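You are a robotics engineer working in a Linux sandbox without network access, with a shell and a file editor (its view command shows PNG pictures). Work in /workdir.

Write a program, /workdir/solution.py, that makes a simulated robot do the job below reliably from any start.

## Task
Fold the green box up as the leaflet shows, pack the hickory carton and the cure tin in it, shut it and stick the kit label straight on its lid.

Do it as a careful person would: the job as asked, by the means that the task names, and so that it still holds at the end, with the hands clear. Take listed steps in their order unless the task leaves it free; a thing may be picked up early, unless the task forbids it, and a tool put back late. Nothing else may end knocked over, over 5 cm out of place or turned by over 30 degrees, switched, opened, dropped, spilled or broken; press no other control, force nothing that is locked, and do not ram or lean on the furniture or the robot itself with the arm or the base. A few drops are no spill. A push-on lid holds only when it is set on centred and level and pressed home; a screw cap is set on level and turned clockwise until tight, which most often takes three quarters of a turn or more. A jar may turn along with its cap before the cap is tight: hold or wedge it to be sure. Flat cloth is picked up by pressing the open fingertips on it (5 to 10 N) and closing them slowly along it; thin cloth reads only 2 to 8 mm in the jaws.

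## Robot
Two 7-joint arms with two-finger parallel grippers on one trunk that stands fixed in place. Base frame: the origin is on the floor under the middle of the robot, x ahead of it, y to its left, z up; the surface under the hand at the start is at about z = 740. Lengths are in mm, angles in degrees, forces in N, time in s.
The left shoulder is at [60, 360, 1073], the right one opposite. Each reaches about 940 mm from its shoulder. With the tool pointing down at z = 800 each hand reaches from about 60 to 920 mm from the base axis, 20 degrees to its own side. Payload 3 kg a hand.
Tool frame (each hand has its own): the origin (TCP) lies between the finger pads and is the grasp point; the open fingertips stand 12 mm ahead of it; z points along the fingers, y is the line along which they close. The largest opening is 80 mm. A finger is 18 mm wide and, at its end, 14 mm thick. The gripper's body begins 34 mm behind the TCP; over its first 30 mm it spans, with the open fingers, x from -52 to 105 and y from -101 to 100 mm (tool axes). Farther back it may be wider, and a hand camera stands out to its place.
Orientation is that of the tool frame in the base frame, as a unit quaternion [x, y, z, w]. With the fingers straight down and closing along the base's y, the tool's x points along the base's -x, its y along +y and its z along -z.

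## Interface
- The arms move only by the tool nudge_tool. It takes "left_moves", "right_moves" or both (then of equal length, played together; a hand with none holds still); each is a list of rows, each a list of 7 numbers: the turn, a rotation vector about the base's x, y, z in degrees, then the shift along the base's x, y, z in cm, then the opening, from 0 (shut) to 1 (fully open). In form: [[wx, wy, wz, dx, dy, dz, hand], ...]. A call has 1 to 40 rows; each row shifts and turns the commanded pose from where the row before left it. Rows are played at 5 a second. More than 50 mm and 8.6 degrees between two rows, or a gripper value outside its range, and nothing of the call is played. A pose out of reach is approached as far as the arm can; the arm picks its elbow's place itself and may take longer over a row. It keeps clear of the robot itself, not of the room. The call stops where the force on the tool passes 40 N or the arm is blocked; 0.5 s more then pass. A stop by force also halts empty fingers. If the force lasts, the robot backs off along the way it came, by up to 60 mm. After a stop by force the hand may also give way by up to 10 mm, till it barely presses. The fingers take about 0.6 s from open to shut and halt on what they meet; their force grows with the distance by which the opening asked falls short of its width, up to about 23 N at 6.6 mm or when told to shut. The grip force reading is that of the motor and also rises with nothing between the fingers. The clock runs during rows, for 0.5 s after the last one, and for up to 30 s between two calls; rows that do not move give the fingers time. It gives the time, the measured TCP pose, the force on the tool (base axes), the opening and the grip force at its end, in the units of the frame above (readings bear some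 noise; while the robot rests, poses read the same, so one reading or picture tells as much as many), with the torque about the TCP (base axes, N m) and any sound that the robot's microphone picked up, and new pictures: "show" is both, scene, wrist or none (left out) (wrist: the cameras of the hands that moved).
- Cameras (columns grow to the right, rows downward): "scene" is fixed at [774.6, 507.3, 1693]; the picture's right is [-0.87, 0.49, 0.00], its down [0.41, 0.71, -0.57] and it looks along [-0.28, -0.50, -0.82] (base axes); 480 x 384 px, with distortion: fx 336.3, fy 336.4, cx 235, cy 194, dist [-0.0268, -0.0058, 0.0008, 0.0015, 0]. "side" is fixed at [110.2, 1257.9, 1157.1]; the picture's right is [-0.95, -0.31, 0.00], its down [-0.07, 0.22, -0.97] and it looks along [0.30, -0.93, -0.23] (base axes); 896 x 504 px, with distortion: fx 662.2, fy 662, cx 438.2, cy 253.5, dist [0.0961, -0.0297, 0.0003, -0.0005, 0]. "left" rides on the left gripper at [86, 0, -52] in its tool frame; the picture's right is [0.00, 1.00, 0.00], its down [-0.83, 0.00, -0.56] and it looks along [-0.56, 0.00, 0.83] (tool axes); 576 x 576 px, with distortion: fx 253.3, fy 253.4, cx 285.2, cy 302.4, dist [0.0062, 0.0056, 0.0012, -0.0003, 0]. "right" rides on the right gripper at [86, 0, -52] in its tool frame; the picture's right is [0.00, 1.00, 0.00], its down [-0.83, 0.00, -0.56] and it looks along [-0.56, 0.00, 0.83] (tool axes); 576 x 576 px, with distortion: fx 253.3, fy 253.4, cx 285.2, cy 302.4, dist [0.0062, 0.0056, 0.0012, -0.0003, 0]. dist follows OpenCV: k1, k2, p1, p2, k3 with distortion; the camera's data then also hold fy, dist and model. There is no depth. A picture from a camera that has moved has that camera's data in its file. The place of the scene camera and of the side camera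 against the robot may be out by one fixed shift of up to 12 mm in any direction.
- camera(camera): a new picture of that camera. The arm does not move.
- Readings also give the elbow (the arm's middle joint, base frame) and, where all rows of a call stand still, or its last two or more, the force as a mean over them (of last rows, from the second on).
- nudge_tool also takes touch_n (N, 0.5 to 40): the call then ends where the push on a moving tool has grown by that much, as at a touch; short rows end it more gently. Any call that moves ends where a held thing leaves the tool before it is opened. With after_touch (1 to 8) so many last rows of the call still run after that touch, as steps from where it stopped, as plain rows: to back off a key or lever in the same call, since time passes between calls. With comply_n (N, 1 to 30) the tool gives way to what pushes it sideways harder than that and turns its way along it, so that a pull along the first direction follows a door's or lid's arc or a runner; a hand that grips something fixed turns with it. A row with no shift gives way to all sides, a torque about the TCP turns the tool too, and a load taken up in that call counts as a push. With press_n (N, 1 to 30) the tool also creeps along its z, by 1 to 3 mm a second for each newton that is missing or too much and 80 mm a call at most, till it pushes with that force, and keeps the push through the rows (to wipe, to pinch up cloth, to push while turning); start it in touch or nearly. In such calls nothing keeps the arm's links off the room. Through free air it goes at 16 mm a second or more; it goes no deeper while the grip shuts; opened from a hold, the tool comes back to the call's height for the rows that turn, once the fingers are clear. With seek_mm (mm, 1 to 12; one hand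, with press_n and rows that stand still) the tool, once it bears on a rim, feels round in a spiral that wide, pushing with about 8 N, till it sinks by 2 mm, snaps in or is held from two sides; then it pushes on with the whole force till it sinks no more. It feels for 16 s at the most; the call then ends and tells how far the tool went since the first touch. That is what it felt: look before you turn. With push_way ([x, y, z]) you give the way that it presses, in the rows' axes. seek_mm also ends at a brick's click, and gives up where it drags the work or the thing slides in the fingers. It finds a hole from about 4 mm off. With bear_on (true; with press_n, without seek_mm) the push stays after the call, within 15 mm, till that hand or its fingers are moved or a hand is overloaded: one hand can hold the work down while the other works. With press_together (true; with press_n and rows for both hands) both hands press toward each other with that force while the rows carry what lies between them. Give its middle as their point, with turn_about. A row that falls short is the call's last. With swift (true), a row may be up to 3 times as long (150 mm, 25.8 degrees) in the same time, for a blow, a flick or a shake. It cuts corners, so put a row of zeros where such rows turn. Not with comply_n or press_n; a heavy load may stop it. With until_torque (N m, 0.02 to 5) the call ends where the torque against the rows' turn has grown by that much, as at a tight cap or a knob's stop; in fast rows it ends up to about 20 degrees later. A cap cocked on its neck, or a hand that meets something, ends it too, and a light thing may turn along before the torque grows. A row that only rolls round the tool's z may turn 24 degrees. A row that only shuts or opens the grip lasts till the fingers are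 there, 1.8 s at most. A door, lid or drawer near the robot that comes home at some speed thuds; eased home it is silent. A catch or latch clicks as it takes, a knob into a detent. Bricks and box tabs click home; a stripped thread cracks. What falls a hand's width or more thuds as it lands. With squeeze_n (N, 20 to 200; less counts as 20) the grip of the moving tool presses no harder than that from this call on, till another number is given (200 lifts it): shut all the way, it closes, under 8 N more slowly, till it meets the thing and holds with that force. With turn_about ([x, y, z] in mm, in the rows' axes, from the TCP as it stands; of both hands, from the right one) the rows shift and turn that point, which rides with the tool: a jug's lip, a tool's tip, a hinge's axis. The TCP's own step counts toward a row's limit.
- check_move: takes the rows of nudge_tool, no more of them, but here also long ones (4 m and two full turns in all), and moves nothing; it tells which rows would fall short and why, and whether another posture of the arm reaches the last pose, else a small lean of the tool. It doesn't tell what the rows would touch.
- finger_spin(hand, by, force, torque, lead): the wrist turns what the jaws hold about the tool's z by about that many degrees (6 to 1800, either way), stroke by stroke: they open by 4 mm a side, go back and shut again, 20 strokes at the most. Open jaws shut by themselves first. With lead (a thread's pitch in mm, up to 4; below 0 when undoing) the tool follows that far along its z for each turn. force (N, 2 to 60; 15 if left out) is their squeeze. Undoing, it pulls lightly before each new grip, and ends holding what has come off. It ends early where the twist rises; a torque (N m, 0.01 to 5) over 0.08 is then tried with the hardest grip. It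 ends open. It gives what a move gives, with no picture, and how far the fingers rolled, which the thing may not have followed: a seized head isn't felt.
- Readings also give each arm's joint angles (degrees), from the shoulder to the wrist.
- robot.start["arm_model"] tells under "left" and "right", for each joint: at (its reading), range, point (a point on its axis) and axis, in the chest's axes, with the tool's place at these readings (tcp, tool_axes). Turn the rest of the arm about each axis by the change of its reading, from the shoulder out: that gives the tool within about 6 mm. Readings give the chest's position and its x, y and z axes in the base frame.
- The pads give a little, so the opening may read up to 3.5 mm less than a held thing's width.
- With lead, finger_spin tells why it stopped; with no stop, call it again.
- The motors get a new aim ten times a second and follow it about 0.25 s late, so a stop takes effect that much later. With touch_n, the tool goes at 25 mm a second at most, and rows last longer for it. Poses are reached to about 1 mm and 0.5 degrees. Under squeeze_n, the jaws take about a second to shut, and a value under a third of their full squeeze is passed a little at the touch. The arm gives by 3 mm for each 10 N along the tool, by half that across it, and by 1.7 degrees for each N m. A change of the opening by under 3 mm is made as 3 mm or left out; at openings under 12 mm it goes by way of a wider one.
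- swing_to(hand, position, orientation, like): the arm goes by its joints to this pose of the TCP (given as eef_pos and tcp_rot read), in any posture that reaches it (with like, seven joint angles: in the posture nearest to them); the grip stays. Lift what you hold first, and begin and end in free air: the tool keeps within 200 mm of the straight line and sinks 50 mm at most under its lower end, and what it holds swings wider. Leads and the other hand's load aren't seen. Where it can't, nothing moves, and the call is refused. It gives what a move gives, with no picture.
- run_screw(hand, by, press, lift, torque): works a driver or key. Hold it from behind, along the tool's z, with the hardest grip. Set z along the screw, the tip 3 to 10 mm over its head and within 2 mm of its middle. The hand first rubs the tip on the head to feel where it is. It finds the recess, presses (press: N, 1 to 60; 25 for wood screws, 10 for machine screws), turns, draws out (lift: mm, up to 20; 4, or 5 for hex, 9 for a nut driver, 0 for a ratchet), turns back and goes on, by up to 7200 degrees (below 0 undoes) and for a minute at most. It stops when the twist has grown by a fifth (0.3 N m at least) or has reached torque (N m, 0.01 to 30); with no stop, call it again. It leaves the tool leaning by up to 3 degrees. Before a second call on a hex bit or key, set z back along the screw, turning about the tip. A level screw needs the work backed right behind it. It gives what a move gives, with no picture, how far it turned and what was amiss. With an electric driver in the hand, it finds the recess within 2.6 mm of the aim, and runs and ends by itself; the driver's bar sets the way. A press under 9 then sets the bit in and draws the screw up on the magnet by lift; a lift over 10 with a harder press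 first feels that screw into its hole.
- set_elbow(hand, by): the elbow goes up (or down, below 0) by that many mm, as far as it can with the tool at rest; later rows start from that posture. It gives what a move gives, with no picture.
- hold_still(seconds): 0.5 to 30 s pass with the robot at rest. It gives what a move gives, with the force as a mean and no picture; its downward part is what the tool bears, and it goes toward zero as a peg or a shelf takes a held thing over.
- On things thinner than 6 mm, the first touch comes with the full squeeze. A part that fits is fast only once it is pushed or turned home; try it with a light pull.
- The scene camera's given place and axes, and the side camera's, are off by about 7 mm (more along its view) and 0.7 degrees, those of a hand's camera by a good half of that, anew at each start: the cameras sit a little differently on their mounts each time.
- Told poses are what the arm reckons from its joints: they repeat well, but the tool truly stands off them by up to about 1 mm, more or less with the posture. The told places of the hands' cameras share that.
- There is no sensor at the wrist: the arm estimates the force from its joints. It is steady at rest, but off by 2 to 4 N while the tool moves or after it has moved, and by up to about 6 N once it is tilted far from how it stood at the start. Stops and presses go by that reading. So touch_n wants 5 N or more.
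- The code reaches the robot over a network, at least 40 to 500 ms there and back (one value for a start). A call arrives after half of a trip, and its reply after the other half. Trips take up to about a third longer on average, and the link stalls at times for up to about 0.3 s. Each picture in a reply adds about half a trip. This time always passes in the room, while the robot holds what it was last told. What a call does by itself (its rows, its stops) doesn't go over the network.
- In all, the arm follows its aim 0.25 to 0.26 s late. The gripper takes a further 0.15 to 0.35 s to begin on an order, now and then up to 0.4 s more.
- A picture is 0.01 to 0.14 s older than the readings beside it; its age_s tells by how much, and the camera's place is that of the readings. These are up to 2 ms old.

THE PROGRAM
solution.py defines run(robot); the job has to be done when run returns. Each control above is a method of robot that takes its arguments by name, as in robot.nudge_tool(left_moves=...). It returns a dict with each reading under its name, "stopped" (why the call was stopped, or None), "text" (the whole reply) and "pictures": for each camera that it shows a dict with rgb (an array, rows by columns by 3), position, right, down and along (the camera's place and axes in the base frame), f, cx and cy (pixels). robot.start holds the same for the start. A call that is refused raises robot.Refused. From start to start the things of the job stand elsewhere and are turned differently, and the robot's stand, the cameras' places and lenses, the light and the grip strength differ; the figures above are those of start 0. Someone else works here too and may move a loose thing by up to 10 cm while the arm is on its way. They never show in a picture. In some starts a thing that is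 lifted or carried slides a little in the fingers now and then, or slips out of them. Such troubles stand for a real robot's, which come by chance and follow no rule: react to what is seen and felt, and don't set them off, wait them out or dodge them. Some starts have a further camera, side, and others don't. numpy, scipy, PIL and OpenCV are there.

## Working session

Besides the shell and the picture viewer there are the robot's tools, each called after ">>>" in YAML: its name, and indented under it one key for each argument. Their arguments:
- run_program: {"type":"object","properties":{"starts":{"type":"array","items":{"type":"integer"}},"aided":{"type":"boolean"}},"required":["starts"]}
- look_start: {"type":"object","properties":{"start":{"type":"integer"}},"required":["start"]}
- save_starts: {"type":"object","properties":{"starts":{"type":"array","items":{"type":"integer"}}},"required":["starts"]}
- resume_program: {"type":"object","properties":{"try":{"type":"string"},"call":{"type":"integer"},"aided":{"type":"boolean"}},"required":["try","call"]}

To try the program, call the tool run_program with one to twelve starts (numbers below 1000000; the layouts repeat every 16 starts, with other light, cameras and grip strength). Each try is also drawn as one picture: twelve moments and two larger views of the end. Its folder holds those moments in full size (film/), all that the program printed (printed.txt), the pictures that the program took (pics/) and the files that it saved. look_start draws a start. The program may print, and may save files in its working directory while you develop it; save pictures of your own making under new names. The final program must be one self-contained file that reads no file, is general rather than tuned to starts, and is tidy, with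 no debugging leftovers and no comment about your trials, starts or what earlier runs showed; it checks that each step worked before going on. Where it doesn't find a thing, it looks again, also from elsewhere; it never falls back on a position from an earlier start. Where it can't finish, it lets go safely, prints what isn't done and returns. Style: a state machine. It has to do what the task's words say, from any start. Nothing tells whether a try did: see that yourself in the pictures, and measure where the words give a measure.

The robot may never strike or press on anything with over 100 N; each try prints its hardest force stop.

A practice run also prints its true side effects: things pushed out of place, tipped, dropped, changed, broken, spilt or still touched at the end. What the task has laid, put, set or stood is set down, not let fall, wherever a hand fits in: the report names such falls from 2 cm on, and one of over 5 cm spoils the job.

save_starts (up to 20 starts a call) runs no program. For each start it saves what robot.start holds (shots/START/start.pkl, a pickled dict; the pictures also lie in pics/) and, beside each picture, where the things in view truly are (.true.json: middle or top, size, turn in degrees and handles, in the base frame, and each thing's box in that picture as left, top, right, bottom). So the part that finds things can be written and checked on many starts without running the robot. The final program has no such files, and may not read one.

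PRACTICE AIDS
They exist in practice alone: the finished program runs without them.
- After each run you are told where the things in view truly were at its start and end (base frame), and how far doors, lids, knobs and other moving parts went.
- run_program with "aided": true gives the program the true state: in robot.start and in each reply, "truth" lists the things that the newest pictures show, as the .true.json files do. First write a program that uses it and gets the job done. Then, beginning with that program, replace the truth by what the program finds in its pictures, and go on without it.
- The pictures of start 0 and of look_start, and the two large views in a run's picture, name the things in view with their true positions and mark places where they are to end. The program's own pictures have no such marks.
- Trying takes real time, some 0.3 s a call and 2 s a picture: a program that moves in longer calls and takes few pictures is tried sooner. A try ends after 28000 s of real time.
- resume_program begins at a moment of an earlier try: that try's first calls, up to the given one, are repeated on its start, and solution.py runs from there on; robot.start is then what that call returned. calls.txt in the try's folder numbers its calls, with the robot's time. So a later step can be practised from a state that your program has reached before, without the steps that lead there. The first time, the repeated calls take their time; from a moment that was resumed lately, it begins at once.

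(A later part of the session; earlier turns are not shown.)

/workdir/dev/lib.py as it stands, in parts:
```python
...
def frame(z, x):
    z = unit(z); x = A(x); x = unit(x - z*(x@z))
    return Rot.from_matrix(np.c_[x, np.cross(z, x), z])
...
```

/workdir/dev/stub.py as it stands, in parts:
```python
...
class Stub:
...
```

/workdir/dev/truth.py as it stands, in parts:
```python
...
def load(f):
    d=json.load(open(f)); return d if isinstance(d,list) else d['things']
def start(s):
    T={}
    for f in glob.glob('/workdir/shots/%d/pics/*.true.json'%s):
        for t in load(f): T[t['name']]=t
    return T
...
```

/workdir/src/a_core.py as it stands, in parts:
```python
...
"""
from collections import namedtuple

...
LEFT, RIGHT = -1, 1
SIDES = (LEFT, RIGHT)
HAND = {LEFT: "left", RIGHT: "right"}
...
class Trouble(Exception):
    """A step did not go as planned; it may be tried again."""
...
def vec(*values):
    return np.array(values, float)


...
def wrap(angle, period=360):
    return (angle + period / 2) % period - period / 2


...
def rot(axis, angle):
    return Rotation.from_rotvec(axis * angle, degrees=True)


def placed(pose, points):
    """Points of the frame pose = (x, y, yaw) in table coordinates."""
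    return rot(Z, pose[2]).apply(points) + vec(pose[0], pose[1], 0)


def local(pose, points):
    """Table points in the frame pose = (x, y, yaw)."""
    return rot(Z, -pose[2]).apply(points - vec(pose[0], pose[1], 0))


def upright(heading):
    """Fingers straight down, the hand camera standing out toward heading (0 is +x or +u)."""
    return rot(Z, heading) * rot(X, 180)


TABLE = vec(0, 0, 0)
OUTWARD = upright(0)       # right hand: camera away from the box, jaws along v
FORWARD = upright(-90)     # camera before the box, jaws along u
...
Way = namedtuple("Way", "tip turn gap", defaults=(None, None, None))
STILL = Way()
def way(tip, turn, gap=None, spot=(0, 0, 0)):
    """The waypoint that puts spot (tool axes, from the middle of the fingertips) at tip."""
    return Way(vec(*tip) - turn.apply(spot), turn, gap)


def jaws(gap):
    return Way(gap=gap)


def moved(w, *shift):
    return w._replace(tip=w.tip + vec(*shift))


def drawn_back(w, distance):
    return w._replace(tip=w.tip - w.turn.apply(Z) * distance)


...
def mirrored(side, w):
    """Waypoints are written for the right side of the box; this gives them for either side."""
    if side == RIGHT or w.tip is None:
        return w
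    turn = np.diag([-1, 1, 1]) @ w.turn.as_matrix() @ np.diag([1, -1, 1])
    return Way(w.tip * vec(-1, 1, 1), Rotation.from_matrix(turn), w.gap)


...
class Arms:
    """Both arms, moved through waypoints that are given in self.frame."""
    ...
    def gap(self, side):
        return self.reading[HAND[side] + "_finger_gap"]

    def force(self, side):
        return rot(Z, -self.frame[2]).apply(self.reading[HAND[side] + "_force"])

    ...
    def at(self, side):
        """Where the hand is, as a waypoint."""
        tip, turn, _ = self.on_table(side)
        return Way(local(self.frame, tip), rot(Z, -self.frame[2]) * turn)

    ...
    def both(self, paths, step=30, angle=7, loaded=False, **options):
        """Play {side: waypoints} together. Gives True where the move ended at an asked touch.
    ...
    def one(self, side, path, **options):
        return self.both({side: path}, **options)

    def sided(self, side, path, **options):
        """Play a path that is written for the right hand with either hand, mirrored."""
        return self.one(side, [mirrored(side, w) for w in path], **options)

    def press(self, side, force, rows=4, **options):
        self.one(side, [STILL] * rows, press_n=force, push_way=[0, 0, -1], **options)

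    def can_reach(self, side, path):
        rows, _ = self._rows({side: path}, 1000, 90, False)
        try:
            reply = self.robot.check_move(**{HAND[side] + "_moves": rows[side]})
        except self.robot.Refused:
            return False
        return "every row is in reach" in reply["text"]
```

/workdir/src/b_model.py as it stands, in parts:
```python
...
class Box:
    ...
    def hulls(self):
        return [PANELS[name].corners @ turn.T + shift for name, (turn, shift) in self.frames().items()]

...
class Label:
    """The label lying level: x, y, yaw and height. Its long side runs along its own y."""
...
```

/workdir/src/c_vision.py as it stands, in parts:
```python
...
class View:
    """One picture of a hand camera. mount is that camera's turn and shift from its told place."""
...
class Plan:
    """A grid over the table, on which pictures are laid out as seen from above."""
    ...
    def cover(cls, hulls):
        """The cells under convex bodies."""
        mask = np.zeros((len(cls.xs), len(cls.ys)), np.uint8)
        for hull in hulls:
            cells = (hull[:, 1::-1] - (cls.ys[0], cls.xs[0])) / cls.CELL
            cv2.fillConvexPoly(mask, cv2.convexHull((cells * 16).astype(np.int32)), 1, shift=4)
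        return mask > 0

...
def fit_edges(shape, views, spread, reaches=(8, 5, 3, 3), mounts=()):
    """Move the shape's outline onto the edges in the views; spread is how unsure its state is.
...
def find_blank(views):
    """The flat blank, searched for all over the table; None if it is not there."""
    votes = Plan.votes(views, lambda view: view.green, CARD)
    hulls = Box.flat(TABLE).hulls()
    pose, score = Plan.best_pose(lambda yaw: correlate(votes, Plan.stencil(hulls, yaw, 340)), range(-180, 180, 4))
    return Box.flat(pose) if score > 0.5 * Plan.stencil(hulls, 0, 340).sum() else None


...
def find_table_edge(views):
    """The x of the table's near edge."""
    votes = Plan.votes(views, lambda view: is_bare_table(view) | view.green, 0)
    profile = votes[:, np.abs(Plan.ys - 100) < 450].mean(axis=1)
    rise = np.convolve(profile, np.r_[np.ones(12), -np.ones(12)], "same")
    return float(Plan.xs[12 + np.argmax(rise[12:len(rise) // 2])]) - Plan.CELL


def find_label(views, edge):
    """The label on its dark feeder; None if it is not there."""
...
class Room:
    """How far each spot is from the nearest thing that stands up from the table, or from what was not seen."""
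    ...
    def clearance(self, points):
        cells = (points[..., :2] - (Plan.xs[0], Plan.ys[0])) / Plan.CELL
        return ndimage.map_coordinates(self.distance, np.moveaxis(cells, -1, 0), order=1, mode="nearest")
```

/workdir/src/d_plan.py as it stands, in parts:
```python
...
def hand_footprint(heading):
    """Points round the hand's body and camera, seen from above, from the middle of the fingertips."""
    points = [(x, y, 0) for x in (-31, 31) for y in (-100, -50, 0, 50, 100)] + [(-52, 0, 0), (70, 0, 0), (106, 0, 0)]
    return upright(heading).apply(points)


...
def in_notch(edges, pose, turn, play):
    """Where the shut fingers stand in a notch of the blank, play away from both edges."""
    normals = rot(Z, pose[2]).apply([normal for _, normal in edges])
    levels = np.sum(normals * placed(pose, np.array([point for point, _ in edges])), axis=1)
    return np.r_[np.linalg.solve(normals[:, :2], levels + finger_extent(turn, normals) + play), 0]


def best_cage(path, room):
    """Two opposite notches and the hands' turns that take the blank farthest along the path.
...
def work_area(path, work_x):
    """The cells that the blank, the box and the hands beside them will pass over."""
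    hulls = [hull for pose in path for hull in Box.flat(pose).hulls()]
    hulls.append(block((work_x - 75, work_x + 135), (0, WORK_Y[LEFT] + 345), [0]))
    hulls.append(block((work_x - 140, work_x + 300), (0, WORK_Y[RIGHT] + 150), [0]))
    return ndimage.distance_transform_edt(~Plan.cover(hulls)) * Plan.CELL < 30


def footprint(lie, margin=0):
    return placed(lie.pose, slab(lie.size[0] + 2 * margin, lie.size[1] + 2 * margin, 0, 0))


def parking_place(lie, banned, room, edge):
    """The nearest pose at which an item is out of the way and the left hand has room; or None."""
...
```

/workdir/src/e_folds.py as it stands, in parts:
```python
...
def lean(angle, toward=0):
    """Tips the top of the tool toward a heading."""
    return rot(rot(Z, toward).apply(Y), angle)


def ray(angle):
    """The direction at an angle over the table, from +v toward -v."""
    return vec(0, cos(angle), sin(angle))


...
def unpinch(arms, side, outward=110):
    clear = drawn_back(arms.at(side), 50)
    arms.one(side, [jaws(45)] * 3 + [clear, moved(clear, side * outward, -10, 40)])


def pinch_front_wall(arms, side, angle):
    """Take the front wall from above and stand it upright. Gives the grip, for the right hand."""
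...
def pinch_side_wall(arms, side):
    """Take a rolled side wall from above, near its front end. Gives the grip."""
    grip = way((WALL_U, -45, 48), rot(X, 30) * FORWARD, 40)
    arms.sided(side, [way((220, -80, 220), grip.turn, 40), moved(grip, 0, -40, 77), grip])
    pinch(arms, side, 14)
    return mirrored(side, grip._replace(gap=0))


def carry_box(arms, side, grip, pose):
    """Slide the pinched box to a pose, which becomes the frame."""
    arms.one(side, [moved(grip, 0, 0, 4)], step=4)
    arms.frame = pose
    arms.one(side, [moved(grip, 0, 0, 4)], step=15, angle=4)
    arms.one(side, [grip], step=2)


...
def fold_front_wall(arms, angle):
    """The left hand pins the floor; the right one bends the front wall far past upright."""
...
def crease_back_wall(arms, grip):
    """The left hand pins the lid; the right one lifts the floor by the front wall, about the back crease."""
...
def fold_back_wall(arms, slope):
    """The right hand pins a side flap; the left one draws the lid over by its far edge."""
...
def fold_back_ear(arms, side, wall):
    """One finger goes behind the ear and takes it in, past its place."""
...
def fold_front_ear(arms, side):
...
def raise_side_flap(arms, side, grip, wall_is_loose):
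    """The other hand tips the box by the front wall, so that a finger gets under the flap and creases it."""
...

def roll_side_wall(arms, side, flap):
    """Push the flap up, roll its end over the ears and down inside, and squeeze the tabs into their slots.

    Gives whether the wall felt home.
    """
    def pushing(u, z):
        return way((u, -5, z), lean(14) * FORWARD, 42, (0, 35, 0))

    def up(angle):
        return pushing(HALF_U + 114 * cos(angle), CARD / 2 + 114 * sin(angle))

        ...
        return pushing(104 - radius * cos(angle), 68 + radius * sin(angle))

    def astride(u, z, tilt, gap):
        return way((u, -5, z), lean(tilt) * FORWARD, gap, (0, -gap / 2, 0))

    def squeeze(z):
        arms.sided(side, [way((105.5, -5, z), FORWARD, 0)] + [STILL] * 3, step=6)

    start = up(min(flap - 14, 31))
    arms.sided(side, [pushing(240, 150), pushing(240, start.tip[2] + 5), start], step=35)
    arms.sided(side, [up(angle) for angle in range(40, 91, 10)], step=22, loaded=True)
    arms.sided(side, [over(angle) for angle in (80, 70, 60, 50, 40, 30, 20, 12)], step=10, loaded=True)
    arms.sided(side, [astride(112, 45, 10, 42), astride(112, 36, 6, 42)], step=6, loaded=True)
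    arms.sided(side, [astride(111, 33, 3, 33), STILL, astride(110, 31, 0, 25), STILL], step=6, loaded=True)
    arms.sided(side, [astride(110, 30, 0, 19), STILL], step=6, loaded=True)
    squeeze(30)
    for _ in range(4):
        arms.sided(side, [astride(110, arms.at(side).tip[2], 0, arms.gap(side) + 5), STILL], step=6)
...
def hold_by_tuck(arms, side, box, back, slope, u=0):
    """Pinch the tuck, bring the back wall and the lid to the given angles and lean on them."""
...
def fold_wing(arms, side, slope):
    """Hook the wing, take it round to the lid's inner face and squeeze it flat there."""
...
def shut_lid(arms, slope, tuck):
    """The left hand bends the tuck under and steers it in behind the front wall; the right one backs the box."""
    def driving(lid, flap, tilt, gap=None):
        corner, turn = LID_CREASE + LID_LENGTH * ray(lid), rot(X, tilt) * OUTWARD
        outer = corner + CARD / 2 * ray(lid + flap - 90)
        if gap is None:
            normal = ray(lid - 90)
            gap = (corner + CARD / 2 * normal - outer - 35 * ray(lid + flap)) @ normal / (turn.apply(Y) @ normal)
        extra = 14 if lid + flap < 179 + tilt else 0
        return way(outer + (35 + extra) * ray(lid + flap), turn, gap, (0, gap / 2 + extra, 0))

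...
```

```bash
cd /workdir; python3 - <<'E'
s=open('src/e_folds.py').read()
s=s.replace("@ normal / (turn.apply(Y) @ normal)","@ normal / (ray(tilt) @ normal)")
s=s.replace("def roll_side_wall(arms, side, flap):","def roll_side_wall(arms, side):")
s=s.replace("""    start = up(min(flap - 14, 31))
    arms.sided(side, [pushing(240, 150), pushing(240, start.tip[2] + 5), start], step=35)""","""    arms.sided(side, [pushing(245, 170), pushing(240, 60), up(31)], step=35)""")
s+='''

# ---------------------------------------------------------------- moves with the label

LABEL_SPOT = vec(19, 0, WALL_HEIGHT + CARD)  # where the leaflet shows it, in the box frame


def on_overhang(v, z, gap):
    """In the label's frame: the lower finger's inner edge at (v, z), the jaws astride the end that juts out."""
    return way((0, v, z), rot(X, 25) * OUTWARD, gap, (0, gap / 2, 0))


def peel_label(arms, side):
    """Bend the label's free end up with one finger, pinch it and peel the label off its backing."""
    arms.one(side, [on_overhang(-70, 58, 56), on_overhang(-53, 58, 56)], step=10)
    arms.one(side, [on_overhang(v, z, 56) for v, z in ((-50, 60), (-46, 65), (-42, 71), (-38, 77))], step=3)
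    arms.one(side, [on_overhang(-38, 77, gap) for gap in (48, 40, 32, 24, 16, 8, 0, 0)])
    arms.one(side, [on_overhang(-34, 96, 0)], step=4)
    arms.one(side, [on_overhang(-10, 140, 0)], step=6)
    arms.one(side, [on_overhang(0, 200, 0)], step=10)


def press_on_lid(arms, side, u, v, stay=False):
    """Press with the shut fingertips on the lid, leaning back from the label's front end."""
    turn = rot(X, -20 * stay) * upright(90 - 90 * side)
    arms.one(side, [way((u, v, 95), turn, 0), way((u, v, 75), turn)], step=25)
    if not arms.one(side, [way((u, v, 58), turn)], step=3, touch_n=6):
        raise Trouble("no lid under the fingers")
    arms.press(side, 10, bear_on=stay)
    if not stay:
        arms.one(side, [way((u, v, 85), turn)], step=15)


def lay_label(arms, side, free_length):
    """Set the label's far edge on the lid, have the other hand press it there and slide out from under it."""
    turn = rot(X, 45) * upright(90 - 90 * side)
    edge = LABEL_SPOT + Y * LABEL_LENGTH / 2

    def lowered(angle, short=0):
        return way(edge + (free_length - short) * ray(180 - angle), turn, 0)

    arms.one(side, [moved(lowered(52, -2), 0, 0, 12)], step=15)
    arms.one(side, [lowered(52, -2)], step=6)
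    arms.one(side, [lowered(45), lowered(38), lowered(30, 0.5), lowered(22, 1), lowered(17, 2), lowered(12, 3)], step=4)
    arms.one(-side, [way((-side * 170, 60, 150), rot(X, -20) * upright(90 + 90 * side), 0)])
    press_on_lid(arms, -side, edge[0], 40, stay=True)
    arms.one(side, [jaws(20)] * 3)
    arms.one(side, [way((edge[0], -36, 86), turn), way((edge[0], -75, 88), turn)], step=3)
    arms.one(side, [way((edge[0], -110, 110), turn), way((side * 230, -60, 220), upright(90 - 90 * side))])
    arms.one(-side, [moved(arms.at(-side), 0, 0, 20)])
'''
open('src/e_folds.py','w').write(s)
E
cat > src/f_job.py <<'E'


# ---------------------------------------------------------------- the job

class Job:
    """The state machine. Each state looks, hands over if its part is done, and else acts and comes again."""

    VISITS = 7

    def __init__(self, robot):
        self.arms = Arms(robot)
        self.mounts = {side: np.zeros(6) for side in SIDES}
        self.box = self.room = self.label = None
        self.edge = 0.0
        self.lies = {}
        self.packed = set()
        self.worked = []       # creases that were bent since the last look
        self.fresh = False     # nothing was touched since the last look
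        self.carrier = None    # the hand that carries an item

    def run(self, state=None):
        state, visits = state or self.survey, Counter()
        while state:
            visits[state] += 1
            if visits[state] > self.VISITS:
                print(f"Not done: gave up at the step '{state.__doc__.splitlines()[0]}' and did not go on.")
                break
            try:
                state = state()
            except Trouble as trouble:
                print(f"{state.__name__}: {trouble}")
                self.let_go()
        self.let_go()

    def let_go(self):
        """Set down what is carried, open both hands and take them up."""
        arms = self.arms
        arms.frame, self.fresh = TABLE, False
        for side in sorted(SIDES, key=lambda side: -arms.at(side).tip[2]):
            try:
                here = arms.at(side)
                if side == self.carrier and arms.gap(side) > arms.asked_gap[side] + 1:
                    arms.one(side, [moved(here, 0, 0, 5 - here.tip[2])], step=5, touch_n=6)
                    here = arms.at(side)
                if here.tip[2] < 290:
                    clear = drawn_back(here, 50)
                    arms.one(side, [jaws(arms.gap(side) + 24)] * 3 + [clear, moved(clear, 0, 0, max(0, 290 - clear.tip[2]))],
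                             step=20)
            except Trouble as trouble:
                print(f"letting go: {trouble}")
        self.carrier = None

    # ------------------------------------------------------------ looking

    def snap(self, paths):
        self.arms.both({side: path + [STILL] * 2 for side, path in paths.items()}, step=45, angle=8.4, show="wrist")
        return [View(self.arms, side, self.mounts[side]) for side in paths]

    def lookout(self, side, v=20):
        """The way to a place from which this hand's camera sees the whole box."""
        goal, here = mirrored(side, way((250, v, 360), lean(20) * OUTWARD, 80)), self.arms.at(side)
        path = []
        if here.tip[2] < 280:
            path.append(Way(vec(side * max(side * here.tip[0], 210), here.tip[1], 290)))
        if (goal.turn * here.turn.inv()).magnitude() > np.radians(130):
            path.append(way((side * 230, v, 320), FORWARD))
        return path + [goal]

    def look(self, sides=SIDES, recalibrate=False):
        """Measure the box with the cameras of these hands, and make its frame the arms' frame."""
        box, arms = self.box, self.arms
        if not self.fresh:
            views = []
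            for v in (20, -70, 110):
                middle = placed(box.pose, MIDDLE * (box["back"] < 30))
                arms.frame = vec(np.clip(middle[0] - 60 * (box["back"] < 30), 420, 600), np.clip(middle[1], 0, 210), WORK_YAW)
                views = self.snap({side: self.lookout(side, v) for side in sides})
                if follow_box(box, views, self.worked) > 0.6:
                    break
            else:
                raise Trouble("the box does not look as it should")
            if recalibrate:
                fit_edges(box, views, np.r_[5, 5, 2, np.zeros(len(SLOT))], (3, 3))
            self.worked, self.fresh, self.views = [], True, views
        arms.frame = box.pose.copy()
        return box

    def expect(self, **_):
        self.fresh = False

    def bend(self, creases):
        """Note what the creases should come to in the move that follows."""
        for crease, angle in creases.items():
            self.box[crease] = angle
        self.worked, self.fresh = self.worked + list(creases), False

    def bring_box(self, side, grip, x, y):
        goal = vec(x, y, WORK_YAW)
        if self.is_off(goal, 8, 2):
            self.box.state[:3] = goal
            carry_box(self.arms, side, grip, goal)
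        self.fresh = False

    def is_off(self, goal, distance, angle):
        pose = self.box.pose
        return np.linalg.norm(pose[:2] - goal[:2]) > distance or abs(wrap(pose[2] - goal[2])) > angle

    @property
    def flat_pose(self):
        return vec(self.edge + 165, WORK_Y[LEFT], WORK_YAW)

    @property
    def work_x(self):
        return float(np.clip(500, self.edge + 85, self.edge + 235))

    def slide_path(self):
        return slide_path(self.box.pose, self.flat_pose, 590)

    # ------------------------------------------------------------ states

    def survey(self):
        """find the things on the table"""
        self.arms.frame, views = TABLE, []
        for left, right in (((400, 300, 180), (400, -150, 180)), ((540, 330, 90), (540, -100, 120)),
                            ((540, 200, 269), (540, -200, 270))):
            views += self.snap({side: [way((x, y, 300), upright(heading), 80)]
                                for side, (x, y, heading) in zip(SIDES, (left, right))})
        self.box = find_blank(views)
        if self.box is None:
            raise Trouble("the blank is not in sight")
        spread = np.r_[20, 20, 10, np.zeros(len(SLOT))]
        fit_edges(self.box, views, spread, (12, 8))
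        if fit_edges(self.box, views, spread, mounts=list(self.mounts.values())) < 0.7:
            raise Trouble("the blank is not clearly seen")
        self.edge = find_table_edge(views)
        self.label = find_label(views, self.edge)
        self.lies = {item: find_item(item, views, self.edge) for item in ITEMS}
        if self.label is None or None in self.lies.values():
            raise Trouble("the label, the carton or the tin is not in sight")
        self.room = Room(views, self.edge, self.box.hulls() + [footprint(lie) for lie in self.lies.values()],
                         [placed(self.label.pose, FEEDER)])
        self.arms.both({LEFT: [way((500, 300, 300), upright(180))]}, step=45, angle=8.4)
        return self.clear_table

    def clear_table(self):
        """move the carton and the tin out of the way"""
        banned = work_area(self.slide_path(), self.work_x)
        in_way = [item for item in ITEMS if (banned & Plan.cover([footprint(self.lies[item], -8)])).any()]
        if not in_way:
            return self.place_blank
        item = max(in_way, key=lambda item: self.lies[item].pose[1])
        lie = self.locate(item)
        others = Plan.cover([footprint(self.lies[other], 45) for other in ITEMS if other != item])
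        goal = parking_place(lie, banned | others, self.room, self.edge)
        if goal is None:
            raise Trouble(f"there is no room for the {item.name}")
        grip = self.pick(item, 34)
        above = way((*goal[:2], grip.tip[2] + 34), upright(goal[2]) * upright(0).inv() * ITEM_GRIP)
        self.arms.one(LEFT, [above])
        self.lies[item] = Lie(goal, lie.size)
        self.set_down(moved(above, 0, 0, -34), 80)
        self.locate(item)
        return self.clear_table

    def place_blank(self):
        """slide the blank to where it is folded"""
        arms = self.arms
        self.look()
        if not self.is_off(self.flat_pose, 12, 4):
            return self.raise_front
        cage, poses = best_cage(self.slide_path(), self.room)
        if cage is None:
            raise Trouble("there is no way to get at the blank")

        def caged(stages):
            return {side: [way(in_notch(edges, pose, turn, play) + Z * z, turn, 0) for pose, z, play in stages]
                    for side, (edges, turn) in cage.items()}

        arms.frame, self.fresh = TABLE, False
        arms.both(caged([(poses[0], 150, 9), (poses[0], 14, 9)]), step=45, angle=8.4)
        arms.both(caged([(poses[0], 0.9, 9), (poses[0], 0.9, 2.5)]), step=3)
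        arms.both(caged([(pose, 0.9, 2.5) for pose in poses[1:]]), step=11, loaded=True)
        self.box.state[:3] = poses[-1]
        arms.both(caged([(poses[-1], 3, 8), (poses[-1], 150, 8)]), step=40)
        return self.place_blank

    def raise_front(self):
        """fold up the front wall"""
        box = self.look()
        if box["front"] > 58:
            return self.raise_back
        if box["front"] < 12 and self.is_off(self.flat_pose, 20, 8):
            return self.place_blank
        angle = box["front"]
        self.bend({"front": 75})
        fold_front_wall(self.arms, angle)
        return self.raise_front

    def raise_back(self):
        """fold up the back wall"""
        arms, box = self.arms, self.look()
        if box["back"] > 52:
            return self.fold_ears
        if box["back"] < 24:
            grip = pinch_front_wall(arms, RIGHT, box["front"])
            self.bring_box(RIGHT, grip, min(self.work_x, self.edge + 175), WORK_Y[LEFT])
            self.bend({"back": 36})
            crease_back_wall(arms, grip)
        else:
            slope = box["back"] + 0.75 * box["lid"]
            self.bend({"back": 64})
            fold_back_wall(arms, slope)
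        return self.raise_back

    def fold_ears(self):
        """fold in the four ears"""
        arms, box = self.arms, self.look()
        for side in SIDES:
            ears = [ear for ear in ("back ear", "front ear") if box[ear, side] < 58]
            if ears:
                grip = pinch_front_wall(arms, -side, box["front"])
                self.bring_box(-side, grip, self.work_x, WORK_Y[side])
                arms.press(-side, 8, bear_on=True)
                self.bend({(ear, side): 78 for ear in ears})
                if "back ear" in ears:
                    fold_back_ear(arms, side, box["back"])
                if "front ear" in ears:
                    fold_front_ear(arms, side)
                unpinch(arms, -side)
                return self.fold_ears
        return self.roll_right

    def roll_right(self):
        """roll the right wall over its ears"""
        return self.roll_left if self.roll(RIGHT) else self.roll_right

    def roll_left(self):
        """roll the left wall over its ears"""
        return self.pack if self.roll(LEFT) else self.roll_left

    def is_rolled(self, side):
        return self.box["outer", side] > 80 and self.box["rim", side] + self.box["inner", side] > 160

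    def roll(self, side):
        arms, box = self.arms, self.look()
        if self.is_rolled(side):
            return True
        first = not self.is_rolled(-side)
        if box["outer", side] < 35 or self.is_off(vec(self.work_x, WORK_Y[side], WORK_YAW), 30, 12):
            grip = pinch_front_wall(arms, -side, box["front"])
            self.bring_box(-side, grip, self.work_x, WORK_Y[side])
            if box["outer", side] < 35:
                self.bend({("outer", side): 48})
                raise_side_flap(arms, side, grip, first)
            unpinch(arms, -side)
            return False
        if first:
            hold_by_tuck(arms, -side, box, 88, 88 + box["lid"], 30)
        else:
            pinch_front_wall(arms, -side, box["front"])
            arms.press(-side, 10, bear_on=True)
        self.fresh = False
        box.state[[SLOT[name, side] for name in ("outer", "rim", "inner", "front ear", "back ear")]] = 90
        box["front"] = box["back"] = 90
        self.worked = [("outer", side)]
        print("home", roll_side_wall(arms, side))
        unpinch(arms, -side, 200)
        return False

    def pack(self):
        """pack the carton and the tin"""
        arms, box = self.arms, self.look()
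        for item, u in zip(ITEMS, (40, -40)):
            if item in self.packed:
                continue
            lie = self.locate(item)
            grip = self.pick(item, 95)
            arms.frame, self.fresh = box.pose.copy(), False
            turn = lean(-np.sign(u) * 8) * FORWARD * upright(0).inv() * ITEM_GRIP
            z = grip.tip[2] + CARD + 6
            arms.one(LEFT, [way((-260, -25, 107), turn), way((u, -25, 107), turn), way((u, 0, 85), turn),
                            way((u, 5, 50), turn)])
            self.set_down(way((u, 5, z), turn), lie.size[1] + 12)
            arms.one(LEFT, [way((u, -30, 115), turn), way((-230, -30, 150), turn)])
            self.packed.add(item)
            return self.pack
        return self.fold_wings

    def fold_wings(self):
        """fold in the lid's wings"""
        arms, box = self.arms, self.look()
        sides = [side for side in (RIGHT, LEFT) if box["wing", side] < 66]
        if not sides:
            return self.fold_tuck
        side = sides[0]
        if side == RIGHT and self.is_off(vec(self.work_x, WORK_Y[RIGHT], WORK_YAW), 25, 6):
            self.bring_box(LEFT, pinch_side_wall(arms, LEFT), self.work_x, WORK_Y[RIGHT])
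            unpinch(arms, LEFT)
            return self.fold_wings
        self.bend({("wing", side): 85})
        hold_by_tuck(arms, -side, box, 90, 101)
        fold_wing(arms, side, 101)
        unpinch(arms, -side, 220)
        return self.fold_wings

    def fold_tuck(self):
        """crease the tuck flap"""
        arms, box = self.arms, self.look()
        if box["tuck"] > 35:
            return self.shut
        grip = pinch_side_wall(arms, LEFT)
        arms.press(LEFT, 10, bear_on=True)
        hold_by_tuck(arms, RIGHT, box, 90, 101)
        self.bend({"tuck": 53, "lid": 0})
        box["lid"] = -20
        fold_tuck(arms, RIGHT)
        unpinch(arms, RIGHT, 220)
        self.bring_box(LEFT, grip, self.work_x - 10, SHUT_Y)
        unpinch(arms, LEFT)
        return self.fold_tuck

    def shut(self):
        """shut the lid"""
        arms, box = self.arms, self.look()
        if box.lid_slope > 174:
            return self.stick_label
        slope, tuck = box.lid_slope, box["tuck"]
        self.bend({"lid": 90})
        box["tuck"] = box["wing", LEFT] = box["wing", RIGHT] = 90
        shut_lid(arms, slope, tuck)
        return self.shut

    def stick_label(self):
        """stick the label on the lid"""
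        arms, box = self.arms, self.look()
        side = self.face_label()
        peel_label(arms, side)
        arms.frame, self.fresh = box.pose.copy(), False
        arms.one(side, [way((side * 150, -20, 210), rot(X, 45) * upright(90 - 90 * side)),
                        way((LABEL_SPOT[0], 0, 190), rot(X, 45) * upright(90 - 90 * side))], step=20)
        lay_label(arms, side, 89)
        for v in (2, -36):
            press_on_lid(arms, -side, LABEL_SPOT[0], v)
        return self.finish

    def finish(self):
        """check the result"""
        self.look()
        return None

    # ------------------------------------------------------------ items and label

    def face_label(self):
        """Bring a hand over the label's free end, measure the label and make its frame the arms' frame."""
        arms = self.arms
        for side in (RIGHT, LEFT):
            arms.frame = self.label.pose.copy()
            turn = rot(X, 25) * upright(90 - 90 * side)
            if arms.can_reach(side, [way((0, -60, 200), turn), way((0, -90, 70), turn), way((0, -38, 77), turn)]):
                break
        else:
            raise Trouble("the label is out of reach")
        views = self.snap({side: [way((0, -20, 230), upright(90 - 90 * side), 80)]})
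        if fit_edges(self.label, views, vec(6, 6, 3, 0)) < 0.6:
            raise Trouble("the label is not clearly seen")
        arms.frame = self.label.pose.copy()
        arms.one(side, [way((0, -85, 130), turn, 56)], step=40)
        return side

    def locate(self, item):
        """Look at an item from near by; where it is gone, look for it all over the left of the table."""
        self.arms.frame, views = TABLE, []
        x, y = self.lies[item].pose[:2]
        for spot, heading in (((np.clip(x - 20, 400, 760), np.clip(y, 200, 620), 190), 180), ((450, 300, 300), 180),
                              ((600, 330, 300), 90), ((600, 200, 300), 180), ((600, 250, 300), 260)):
            views += self.snap({LEFT: [way(spot, upright(heading), 80)]})
            lie = find_item(item, views, self.edge)
            if lie:
                self.lies[item] = lie
                return lie
        raise Trouble(f"the {item.name} is not in sight")

    def pick(self, item, lift):
        """Take an item across its width with the left hand and lift it. Gives the grip."""
        arms = self.arms
        for _ in range(3):
            pose, size = self.lies[item]
            headings = [180 + wrap(pose[2] + flip - 180) for flip in (0, 180)]
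            heading = max((h for h in headings if 70 <= h <= 265),
                          key=lambda h: min(20, self.room.clearance(pose * (1, 1, 0) + hand_footprint(h)).min()) - abs(h - 180) / 100)
            grip = way((*pose[:2], size[2] - 10), rot(Z, heading) * ITEM_GRIP, 80)
            lie = find_item(item, self.snap({LEFT: [moved(grip, 0, 0, 130), moved(grip, 0, 0, 70)]}), self.edge)
            if lie is None:
                self.locate(item)
                continue
            self.lies[item] = lie
            if np.linalg.norm(lie.pose[:2] - pose[:2]) < 8 and abs(wrap(lie.pose[2] - pose[2], 180)) < 6:
                break
        else:
            raise Trouble(f"the {item.name} does not keep still")
        arms.one(LEFT, [moved(grip, 0, 0, 18)])
        if arms.one(LEFT, [grip], step=5, touch_n=8):
            raise Trouble(f"the fingers met something beside the {item.name}")
        arms.one(LEFT, [jaws(size[1] - 6)] * 2)
        if abs(arms.gap(LEFT) - size[1] + 1.5) > 3:
            raise Trouble(f"the {item.name} is not in the jaws")
        self.carrier = LEFT
        arms.one(LEFT, [moved(grip, 0, 0, lift)._replace(gap=None)])
        return grip

    def set_down(self, place, gap):
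        """Lower the carried item until it stands, at place or a little above it, and let go."""
        arms = self.arms
        arms.one(LEFT, [moved(place, 0, 0, 14)])
        arms.one(LEFT, [moved(place, 0, 0, -1)], step=4, touch_n=6)
        arms.one(LEFT, [jaws(gap)] * 3 + [moved(place, 0, 0, 55)._replace(gap=gap)])
        self.carrier = None


ITEM_GRIP = lean(-8) * upright(0)


def run(robot):
    Job(robot).run()
E
sed -i 's/^from collections import namedtuple/from collections import Counter, namedtuple/' src/a_core.py
cat > dev/dbg.py <<'E'


# ================================================================ DEBUG LAYER
import os as _os, pickle as _pk, sys as _sys, time as _time, base64 as _b64, zlib as _zl, traceback as _tb
np.set_printoptions(precision=1, suppress=True, linewidth=250, formatter={'float': lambda x: '%.0f' % x})
_log = open('log.txt', 'w')
def print(*a):
    _log.write(' '.join(str(x) for x in a)+'\n'); _log.flush()
_NAMES = {'front': 'front wall', 'back': 'back wall', 'lid': 'lid', 'tuck': 'tuck flap', 'outer': 'outer wall', 'rim': 'wall top', 'inner': 'inner wall', 'front ear': 'front ear', 'back ear': 'back ear', 'wing': 'lid wing'}
_SH = {'front': 'F', 'back': 'B', 'lid': 'lid', 'tuck': 'tk', 'outer': 'O', 'rim': 'T', 'inner': 'I', 'front ear': 'fe', 'back ear': 'be', 'wing': 'w'}
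def _tn(c): return 'green box '+(_NAMES[c] if isinstance(c, str) else HAND[c[1]]+' '+_NAMES[c[0]])
def _sh(c): return _SH[c] if isinstance(c, str) else HAND[c[1]][0].upper()+_SH[c[0]]
class _D: n = 0; job = None; truth = {}; fresh = {}; looks = 0; reading = None
def _where():
    f = _sys._getframe(2); out = []
    while f and f.f_code.co_name != 'run':
        if f.f_code.co_name not in ('both', 'one', 'sided', 'press', 'call', '<lambda>', '<dictcomp>') and not f.f_code.co_name.startswith('_'): out.append('%s:%d' % (f.f_code.co_name, f.f_lineno))
        f = f.f_back
    return out[0] if out else ''
class _Spy:
    def __init__(s, robot): s.r = robot; s.start = robot.start; s.Refused = robot.Refused
    def __getattr__(s, name):
        def call(**kw):
            _D.n += 1; r = getattr(s.r, name)(**kw)
            if name != 'nudge_tool':
                print('  #%d %s %s' % (_D.n, name, r['text'][:150].replace('\n', ' / ') if name == 'check_move' else '')); return r
            _D.fresh = {t['name']: t for t in r.get('truth') or []}; _D.truth.update(_D.fresh); a = _D.job.arms; old = a.reading; a.reading = _D.reading = r
            t = '  #%d %s t=%.0f' % (_D.n, _where(), r['time_s'])
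            for side in SIDES:
                if HAND[side]+'_moves' in kw: t += ' | %s%s F%s g%.1f' % (HAND[side][0], np.array2string(a.at(side).tip, formatter={'float': lambda x: '%.1f' % x}), a.force(side), a.gap(side))
            a.reading = old
            if r['stopped']: t += ' TOUCH' if 'as much as was asked' in r['stopped'] else ' STOP: '+str(r['stopped'])[:200]
            extra = [l for l in r['text'].split('\n') if not l.startswith(('left_', 'right_', 'time_s', 'chest', 'left joints', 'right joints', 'stops so far')) and l.strip() and l != r['stopped']]
            if extra: t += ' || '+' / '.join(extra)[:250]
            b = _D.fresh.get('green box')
            if b:
                t += ' ## '+' '.join('%s=%.0f' % (_sh(c), _D.fresh[_tn(c)]['now']) for c in SLOT if _tn(c) in _D.fresh and 1.5 < abs(_D.fresh[_tn(c)]['now']) and not (abs(_D.fresh[_tn(c)]['now']-90) < 3 and c[0] in ('outer', 'rim', 'inner', 'front ear', 'back ear')))
                t += ' box%s y%.0f' % (local(a.frame, vec(*b['centre']))[:2], wrap(b['yaw']-a.frame[2])) + (' tilt%d' % b['tilt'] if b['tilt'] else '')
            print(t); return r
        return call
def _pack_reading(r):
    r = {k: v for k, v in r.items() if k != 'arm_model'}
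    r['pictures'] = {k: dict(p, rgb=cv2.imencode('.png', np.asarray(p['rgb']))[1]) for k, p in r['pictures'].items()}
    return r
_follow = follow_box
def follow_box(box, views, worked=(), **kw):
    prior = box.state.copy(); t0 = _time.process_time(); q = _follow(box, views, worked, **kw); T = _D.fresh; _D.looks += 1
    _pk.dump(dict(reading=_pack_reading(_D.reading), prior=prior, worked=list(worked), mounts=_D.job.mounts, result=box.state.copy(), truth=dict(_D.truth), kw=kw), open('look%03d.pkl' % _D.n, 'wb'))
    t = 'LOOK #%d q=%.2f %s cpu%.1f' % (_D.n, q, box.pose, _time.process_time()-t0)
    if 'green box' in T: t += ' err[%.1f %.1f %.1f]' % (*(box.pose[:2]-T['green box']['centre'][:2]), wrap(box.pose[2]-T['green box']['yaw']))
    for c in SLOT:
        tr = T.get(_tn(c), {}).get('now')
        if (abs(box[c]) > 3 or abs(tr or 0) > 3) and not (abs(box[c]-90) < 4 and abs((tr or 90)-90) < 4 and not isinstance(c, str)): t += ' %s=%.0f' % (_sh(c), box[c])+('(%.0f)' % tr if tr is not None and abs(tr-box[c]) > 3 else '')
    print(t)
    if CHEAT and 'green box' in T:
        for c in SLOT:
            if _tn(c) in T and abs(T[_tn(c)]['now']-box[c]) > 6: box[c] = T[_tn(c)]['now']
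        if np.linalg.norm(box.pose[:2]-T['green box']['centre'][:2]) > 4: box.state[:3] = (*T['green box']['centre'][:2], T['green box']['yaw'])
        return 1
    return q
_find_item = find_item
def find_item(item, views, *a, **k):
    lie = _find_item(item, views, *a, **k); T = _D.truth.get(item.name)
    print('ITEM', item.name, lie and (lie.pose, lie.size[2]), T and lie and 'err[%.1f %.1f %.1f]' % (*(lie.pose[:2]-T['centre'][:2]), wrap(lie.pose[2]-T['yaw'], 180))); return lie
def _save_job(job, name):
    d = {k: v for k, v in job.__dict__.items() if k not in ('arms', 'views')}
    d['box'] = job.box and job.box.state; d['label'] = job.label and job.label.state; d['room'] = job.room and np.clip(job.room.distance, -60, 120).round().astype(np.int8)
    d['lies'] = {i.name: l and tuple(l) for i, l in job.lies.items()}; d['packed'] = [i.name for i in job.packed]; d['asked'] = job.arms.asked_gap; d['state'] = name; d['n'] = _D.n
    open('state%03d.bin' % _D.n, 'wb').write(_b64.b64encode(_zl.compress(_pk.dumps(d))))
def _load_job(job, blob):
    d = _pk.loads(_zl.decompress(_b64.b64decode(blob))); N = {i.name: i for i in ITEMS}
    job.arms.asked_gap = d.pop('asked'); name = d.pop('state'); _D.n = d.pop('n'); job.__dict__.update(d); job.fresh = False
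    job.box = Box(d['box']); job.label = Label(d['label'][:3], d['label'][3]); job.room = Room.__new__(Room); job.room.distance = d['room'].astype(float)
    job.lies = {N[k]: Lie(*l) for k, l in d['lies'].items()}; job.packed = {N[k] for k in d['packed']}
    return getattr(job, FIRST or name)
class _End(BaseException): pass
def _wrap_state(name):
    f = getattr(Job, name)
    def g(self):
        if name == STOP_AT: raise _End
        _save_job(self, name); print('STATE %s #%d t=%.0f' % (name, _D.n, self.arms.reading['time_s']))
        try: return f(self)
        except Trouble as e:
            print('TROUBLE', name, e); _D.troubles = getattr(_D, 'troubles', 0)+1
            if _D.troubles > MAX_TROUBLE: raise _End
            raise
    g.__name__ = name; g.__doc__ = f.__doc__; setattr(Job, name, g)
for _n, _f in list(vars(Job).items()):
    if callable(_f) and (_f.__doc__ or 'A')[0].islower() and not _n.startswith('_'): _wrap_state(_n)
def run(robot):
    job = _D.job = Job(_Spy(robot))
    try: job.run(_load_job(job, BLOB) if BLOB else None)
    except _End: print('END')
    except Exception: print(_tb.format_exc())
    print('FINISHED #%d t=%.0f' % (_D.n, job.arms.reading['time_s']))
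E
cat > mk.sh <<'E'
#!/bin/bash
# mk.sh [CHEAT=1] [STOP_AT=name] [FIRST=name] [MAX_TROUBLE=n] [BLOB=path] [X=extra.py]
cd /workdir; CHEAT=0; STOP_AT=; FIRST=; MAX_TROUBLE=99; BLOB=/dev/null; X=/dev/null
for a in "$@"; do eval "$a"; done
{ cat src/*.py; echo; echo "CHEAT=$CHEAT; STOP_AT='$STOP_AT'; FIRST='$FIRST'; MAX_TROUBLE=$MAX_TROUBLE; BLOB='$(cat $BLOB)'"; cat $X dev/dbg.py; } > solution.py
python3 -m py_compile solution.py && python3 dev/undef.py && echo built
E
cat > dev/undef.py <<'E'
"""names that are used but never defined"""
import symtable, builtins, sys
src = open('/workdir/solution.py').read(); top = symtable.symtable(src, 's', 'exec')
known = {s.get_name() for s in top.get_symbols() if s.is_assigned() or s.is_imported() or s.is_namespace()} | set(dir(builtins))
bad = set()
def walk(t):
    for s in t.get_symbols():
        if s.is_referenced() and s.is_global() and s.get_name() not in known: bad.add((t.get_name(), s.get_name()))
    for c in t.get_children(): walk(c)
walk(top)
if bad: print('UNDEFINED', bad); sys.exit(1)
E
cat > dev/dry.py <<'E'
"""dry run: ideal robot, vision replaced by what the job expects; checks hand clearances"""
import sys, os, pickle, numpy as np, types
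sys.path.insert(0, '/workdir/dev'); from stub import Stub
os.chdir('/workdir/tmp'); G = {}
exec(compile(''.join(open('/workdir/src/'+f).read() for f in sorted(os.listdir('/workdir/src'))), 'sol', 'exec'), G); globals().update(G)
k = int(sys.argv[1]); rs = pickle.load(open('/workdir/runs/078_start%d/survey.pkl' % k, 'rb')); r = Stub(k); job = Job(r); shots = iter(rs[1:])
real_snap = Job.snap
def snap(self, paths):
    self.arms.both({s: p+[STILL]*2 for s, p in paths.items()}, step=45, angle=8.4)
    x = next(shots, None)
    return [View(Arms(types.SimpleNamespace(start=x)), s, self.mounts[s]) for s in paths] if x else []
Job.snap = snap
fi, fe = find_item, fit_edges
G['follow_box'] = lambda *a, **k: 1
G['find_item'] = lambda item, views, *a, **k: fi(item, views, *a, **k) if views else job.lies[item]
G['fit_edges'] = lambda s, views, *a, **k: fe(s, views, *a, **k) if views else 1
def hook(s, l, rr, kw):
    f = sys._getframe(); names = []
    while f: names.append(f.f_code.co_name); f = f.f_back
    if 'pick' in names: s.r['stopped'] = None; s.r['left_finger_gap'] += 4.5*(s.r['left_finger_gap'] < 70)
    for h, m in (('left', l), ('right', rr)):
        if m and 'pinch' in names: s.r[h+'_finger_gap'] = 3
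Stub.hook = None; r.hook = hook
for n, f in list(vars(Job).items()):
    if callable(f) and (f.__doc__ or 'A')[0].islower() and not n.startswith('_'):
        def g(self, f=f, n=n):
            print(n, r.n, '%.0f' % r.r['time_s'], self.box and self.box.pose.round(), [l.pose.round() for l in self.lies.values()] if n == 'clear_table' else '', end=' | ' if len(sys.argv) < 3 else '\n'); return f(self)
        g.__name__ = n; g.__doc__ = f.__doc__; setattr(Job, n, g)
job.run(); print('\ncalls', r.n, 'rows', r.rows, 'time', r.r['time_s'])
E
./mk.sh CHEAT=1 MAX_TROUBLE=0; python3 dev/dry.py 12
```

```text
built
survey 0 0 None  | clear_table 4 13 [721.  81.  70.] [array([671., 467., -23.]), array([502., 338., -60.])] | clear_table 15 27 [721.  81.  70.] [array([760., 448., 180.]), array([502., 338., -60.])] | clear_table 26 44 [721.  81.  70.] [array([760., 448., 180.]), array([512., 524., 180.])] | place_blank 26 44 [721.  81.  70.]  | place_blank: there is no way to get at the blank
place_blank 27 48 [721.  81.  70.]  | place_blank: there is no way to get at the blank
place_blank 28 49 [721.  81.  70.]  | place_blank: there is no way to get at the blank
place_blank 29 50 [721.  81.  70.]  | place_blank: there is no way to get at the blank
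place_blank 30 51 [721.  81.  70.]  | place_blank: there is no way to get at the blank
place_blank 31 52 [721.  81.  70.]  | place_blank: there is no way to get at the blank
place_blank 32 53 [721.  81.  70.]  | place_blank: there is no way to get at the blank
Not done: gave up at the step 'slide the blank to where it is folded' and did not go on.

calls 33 rows 189 time 54.3
```

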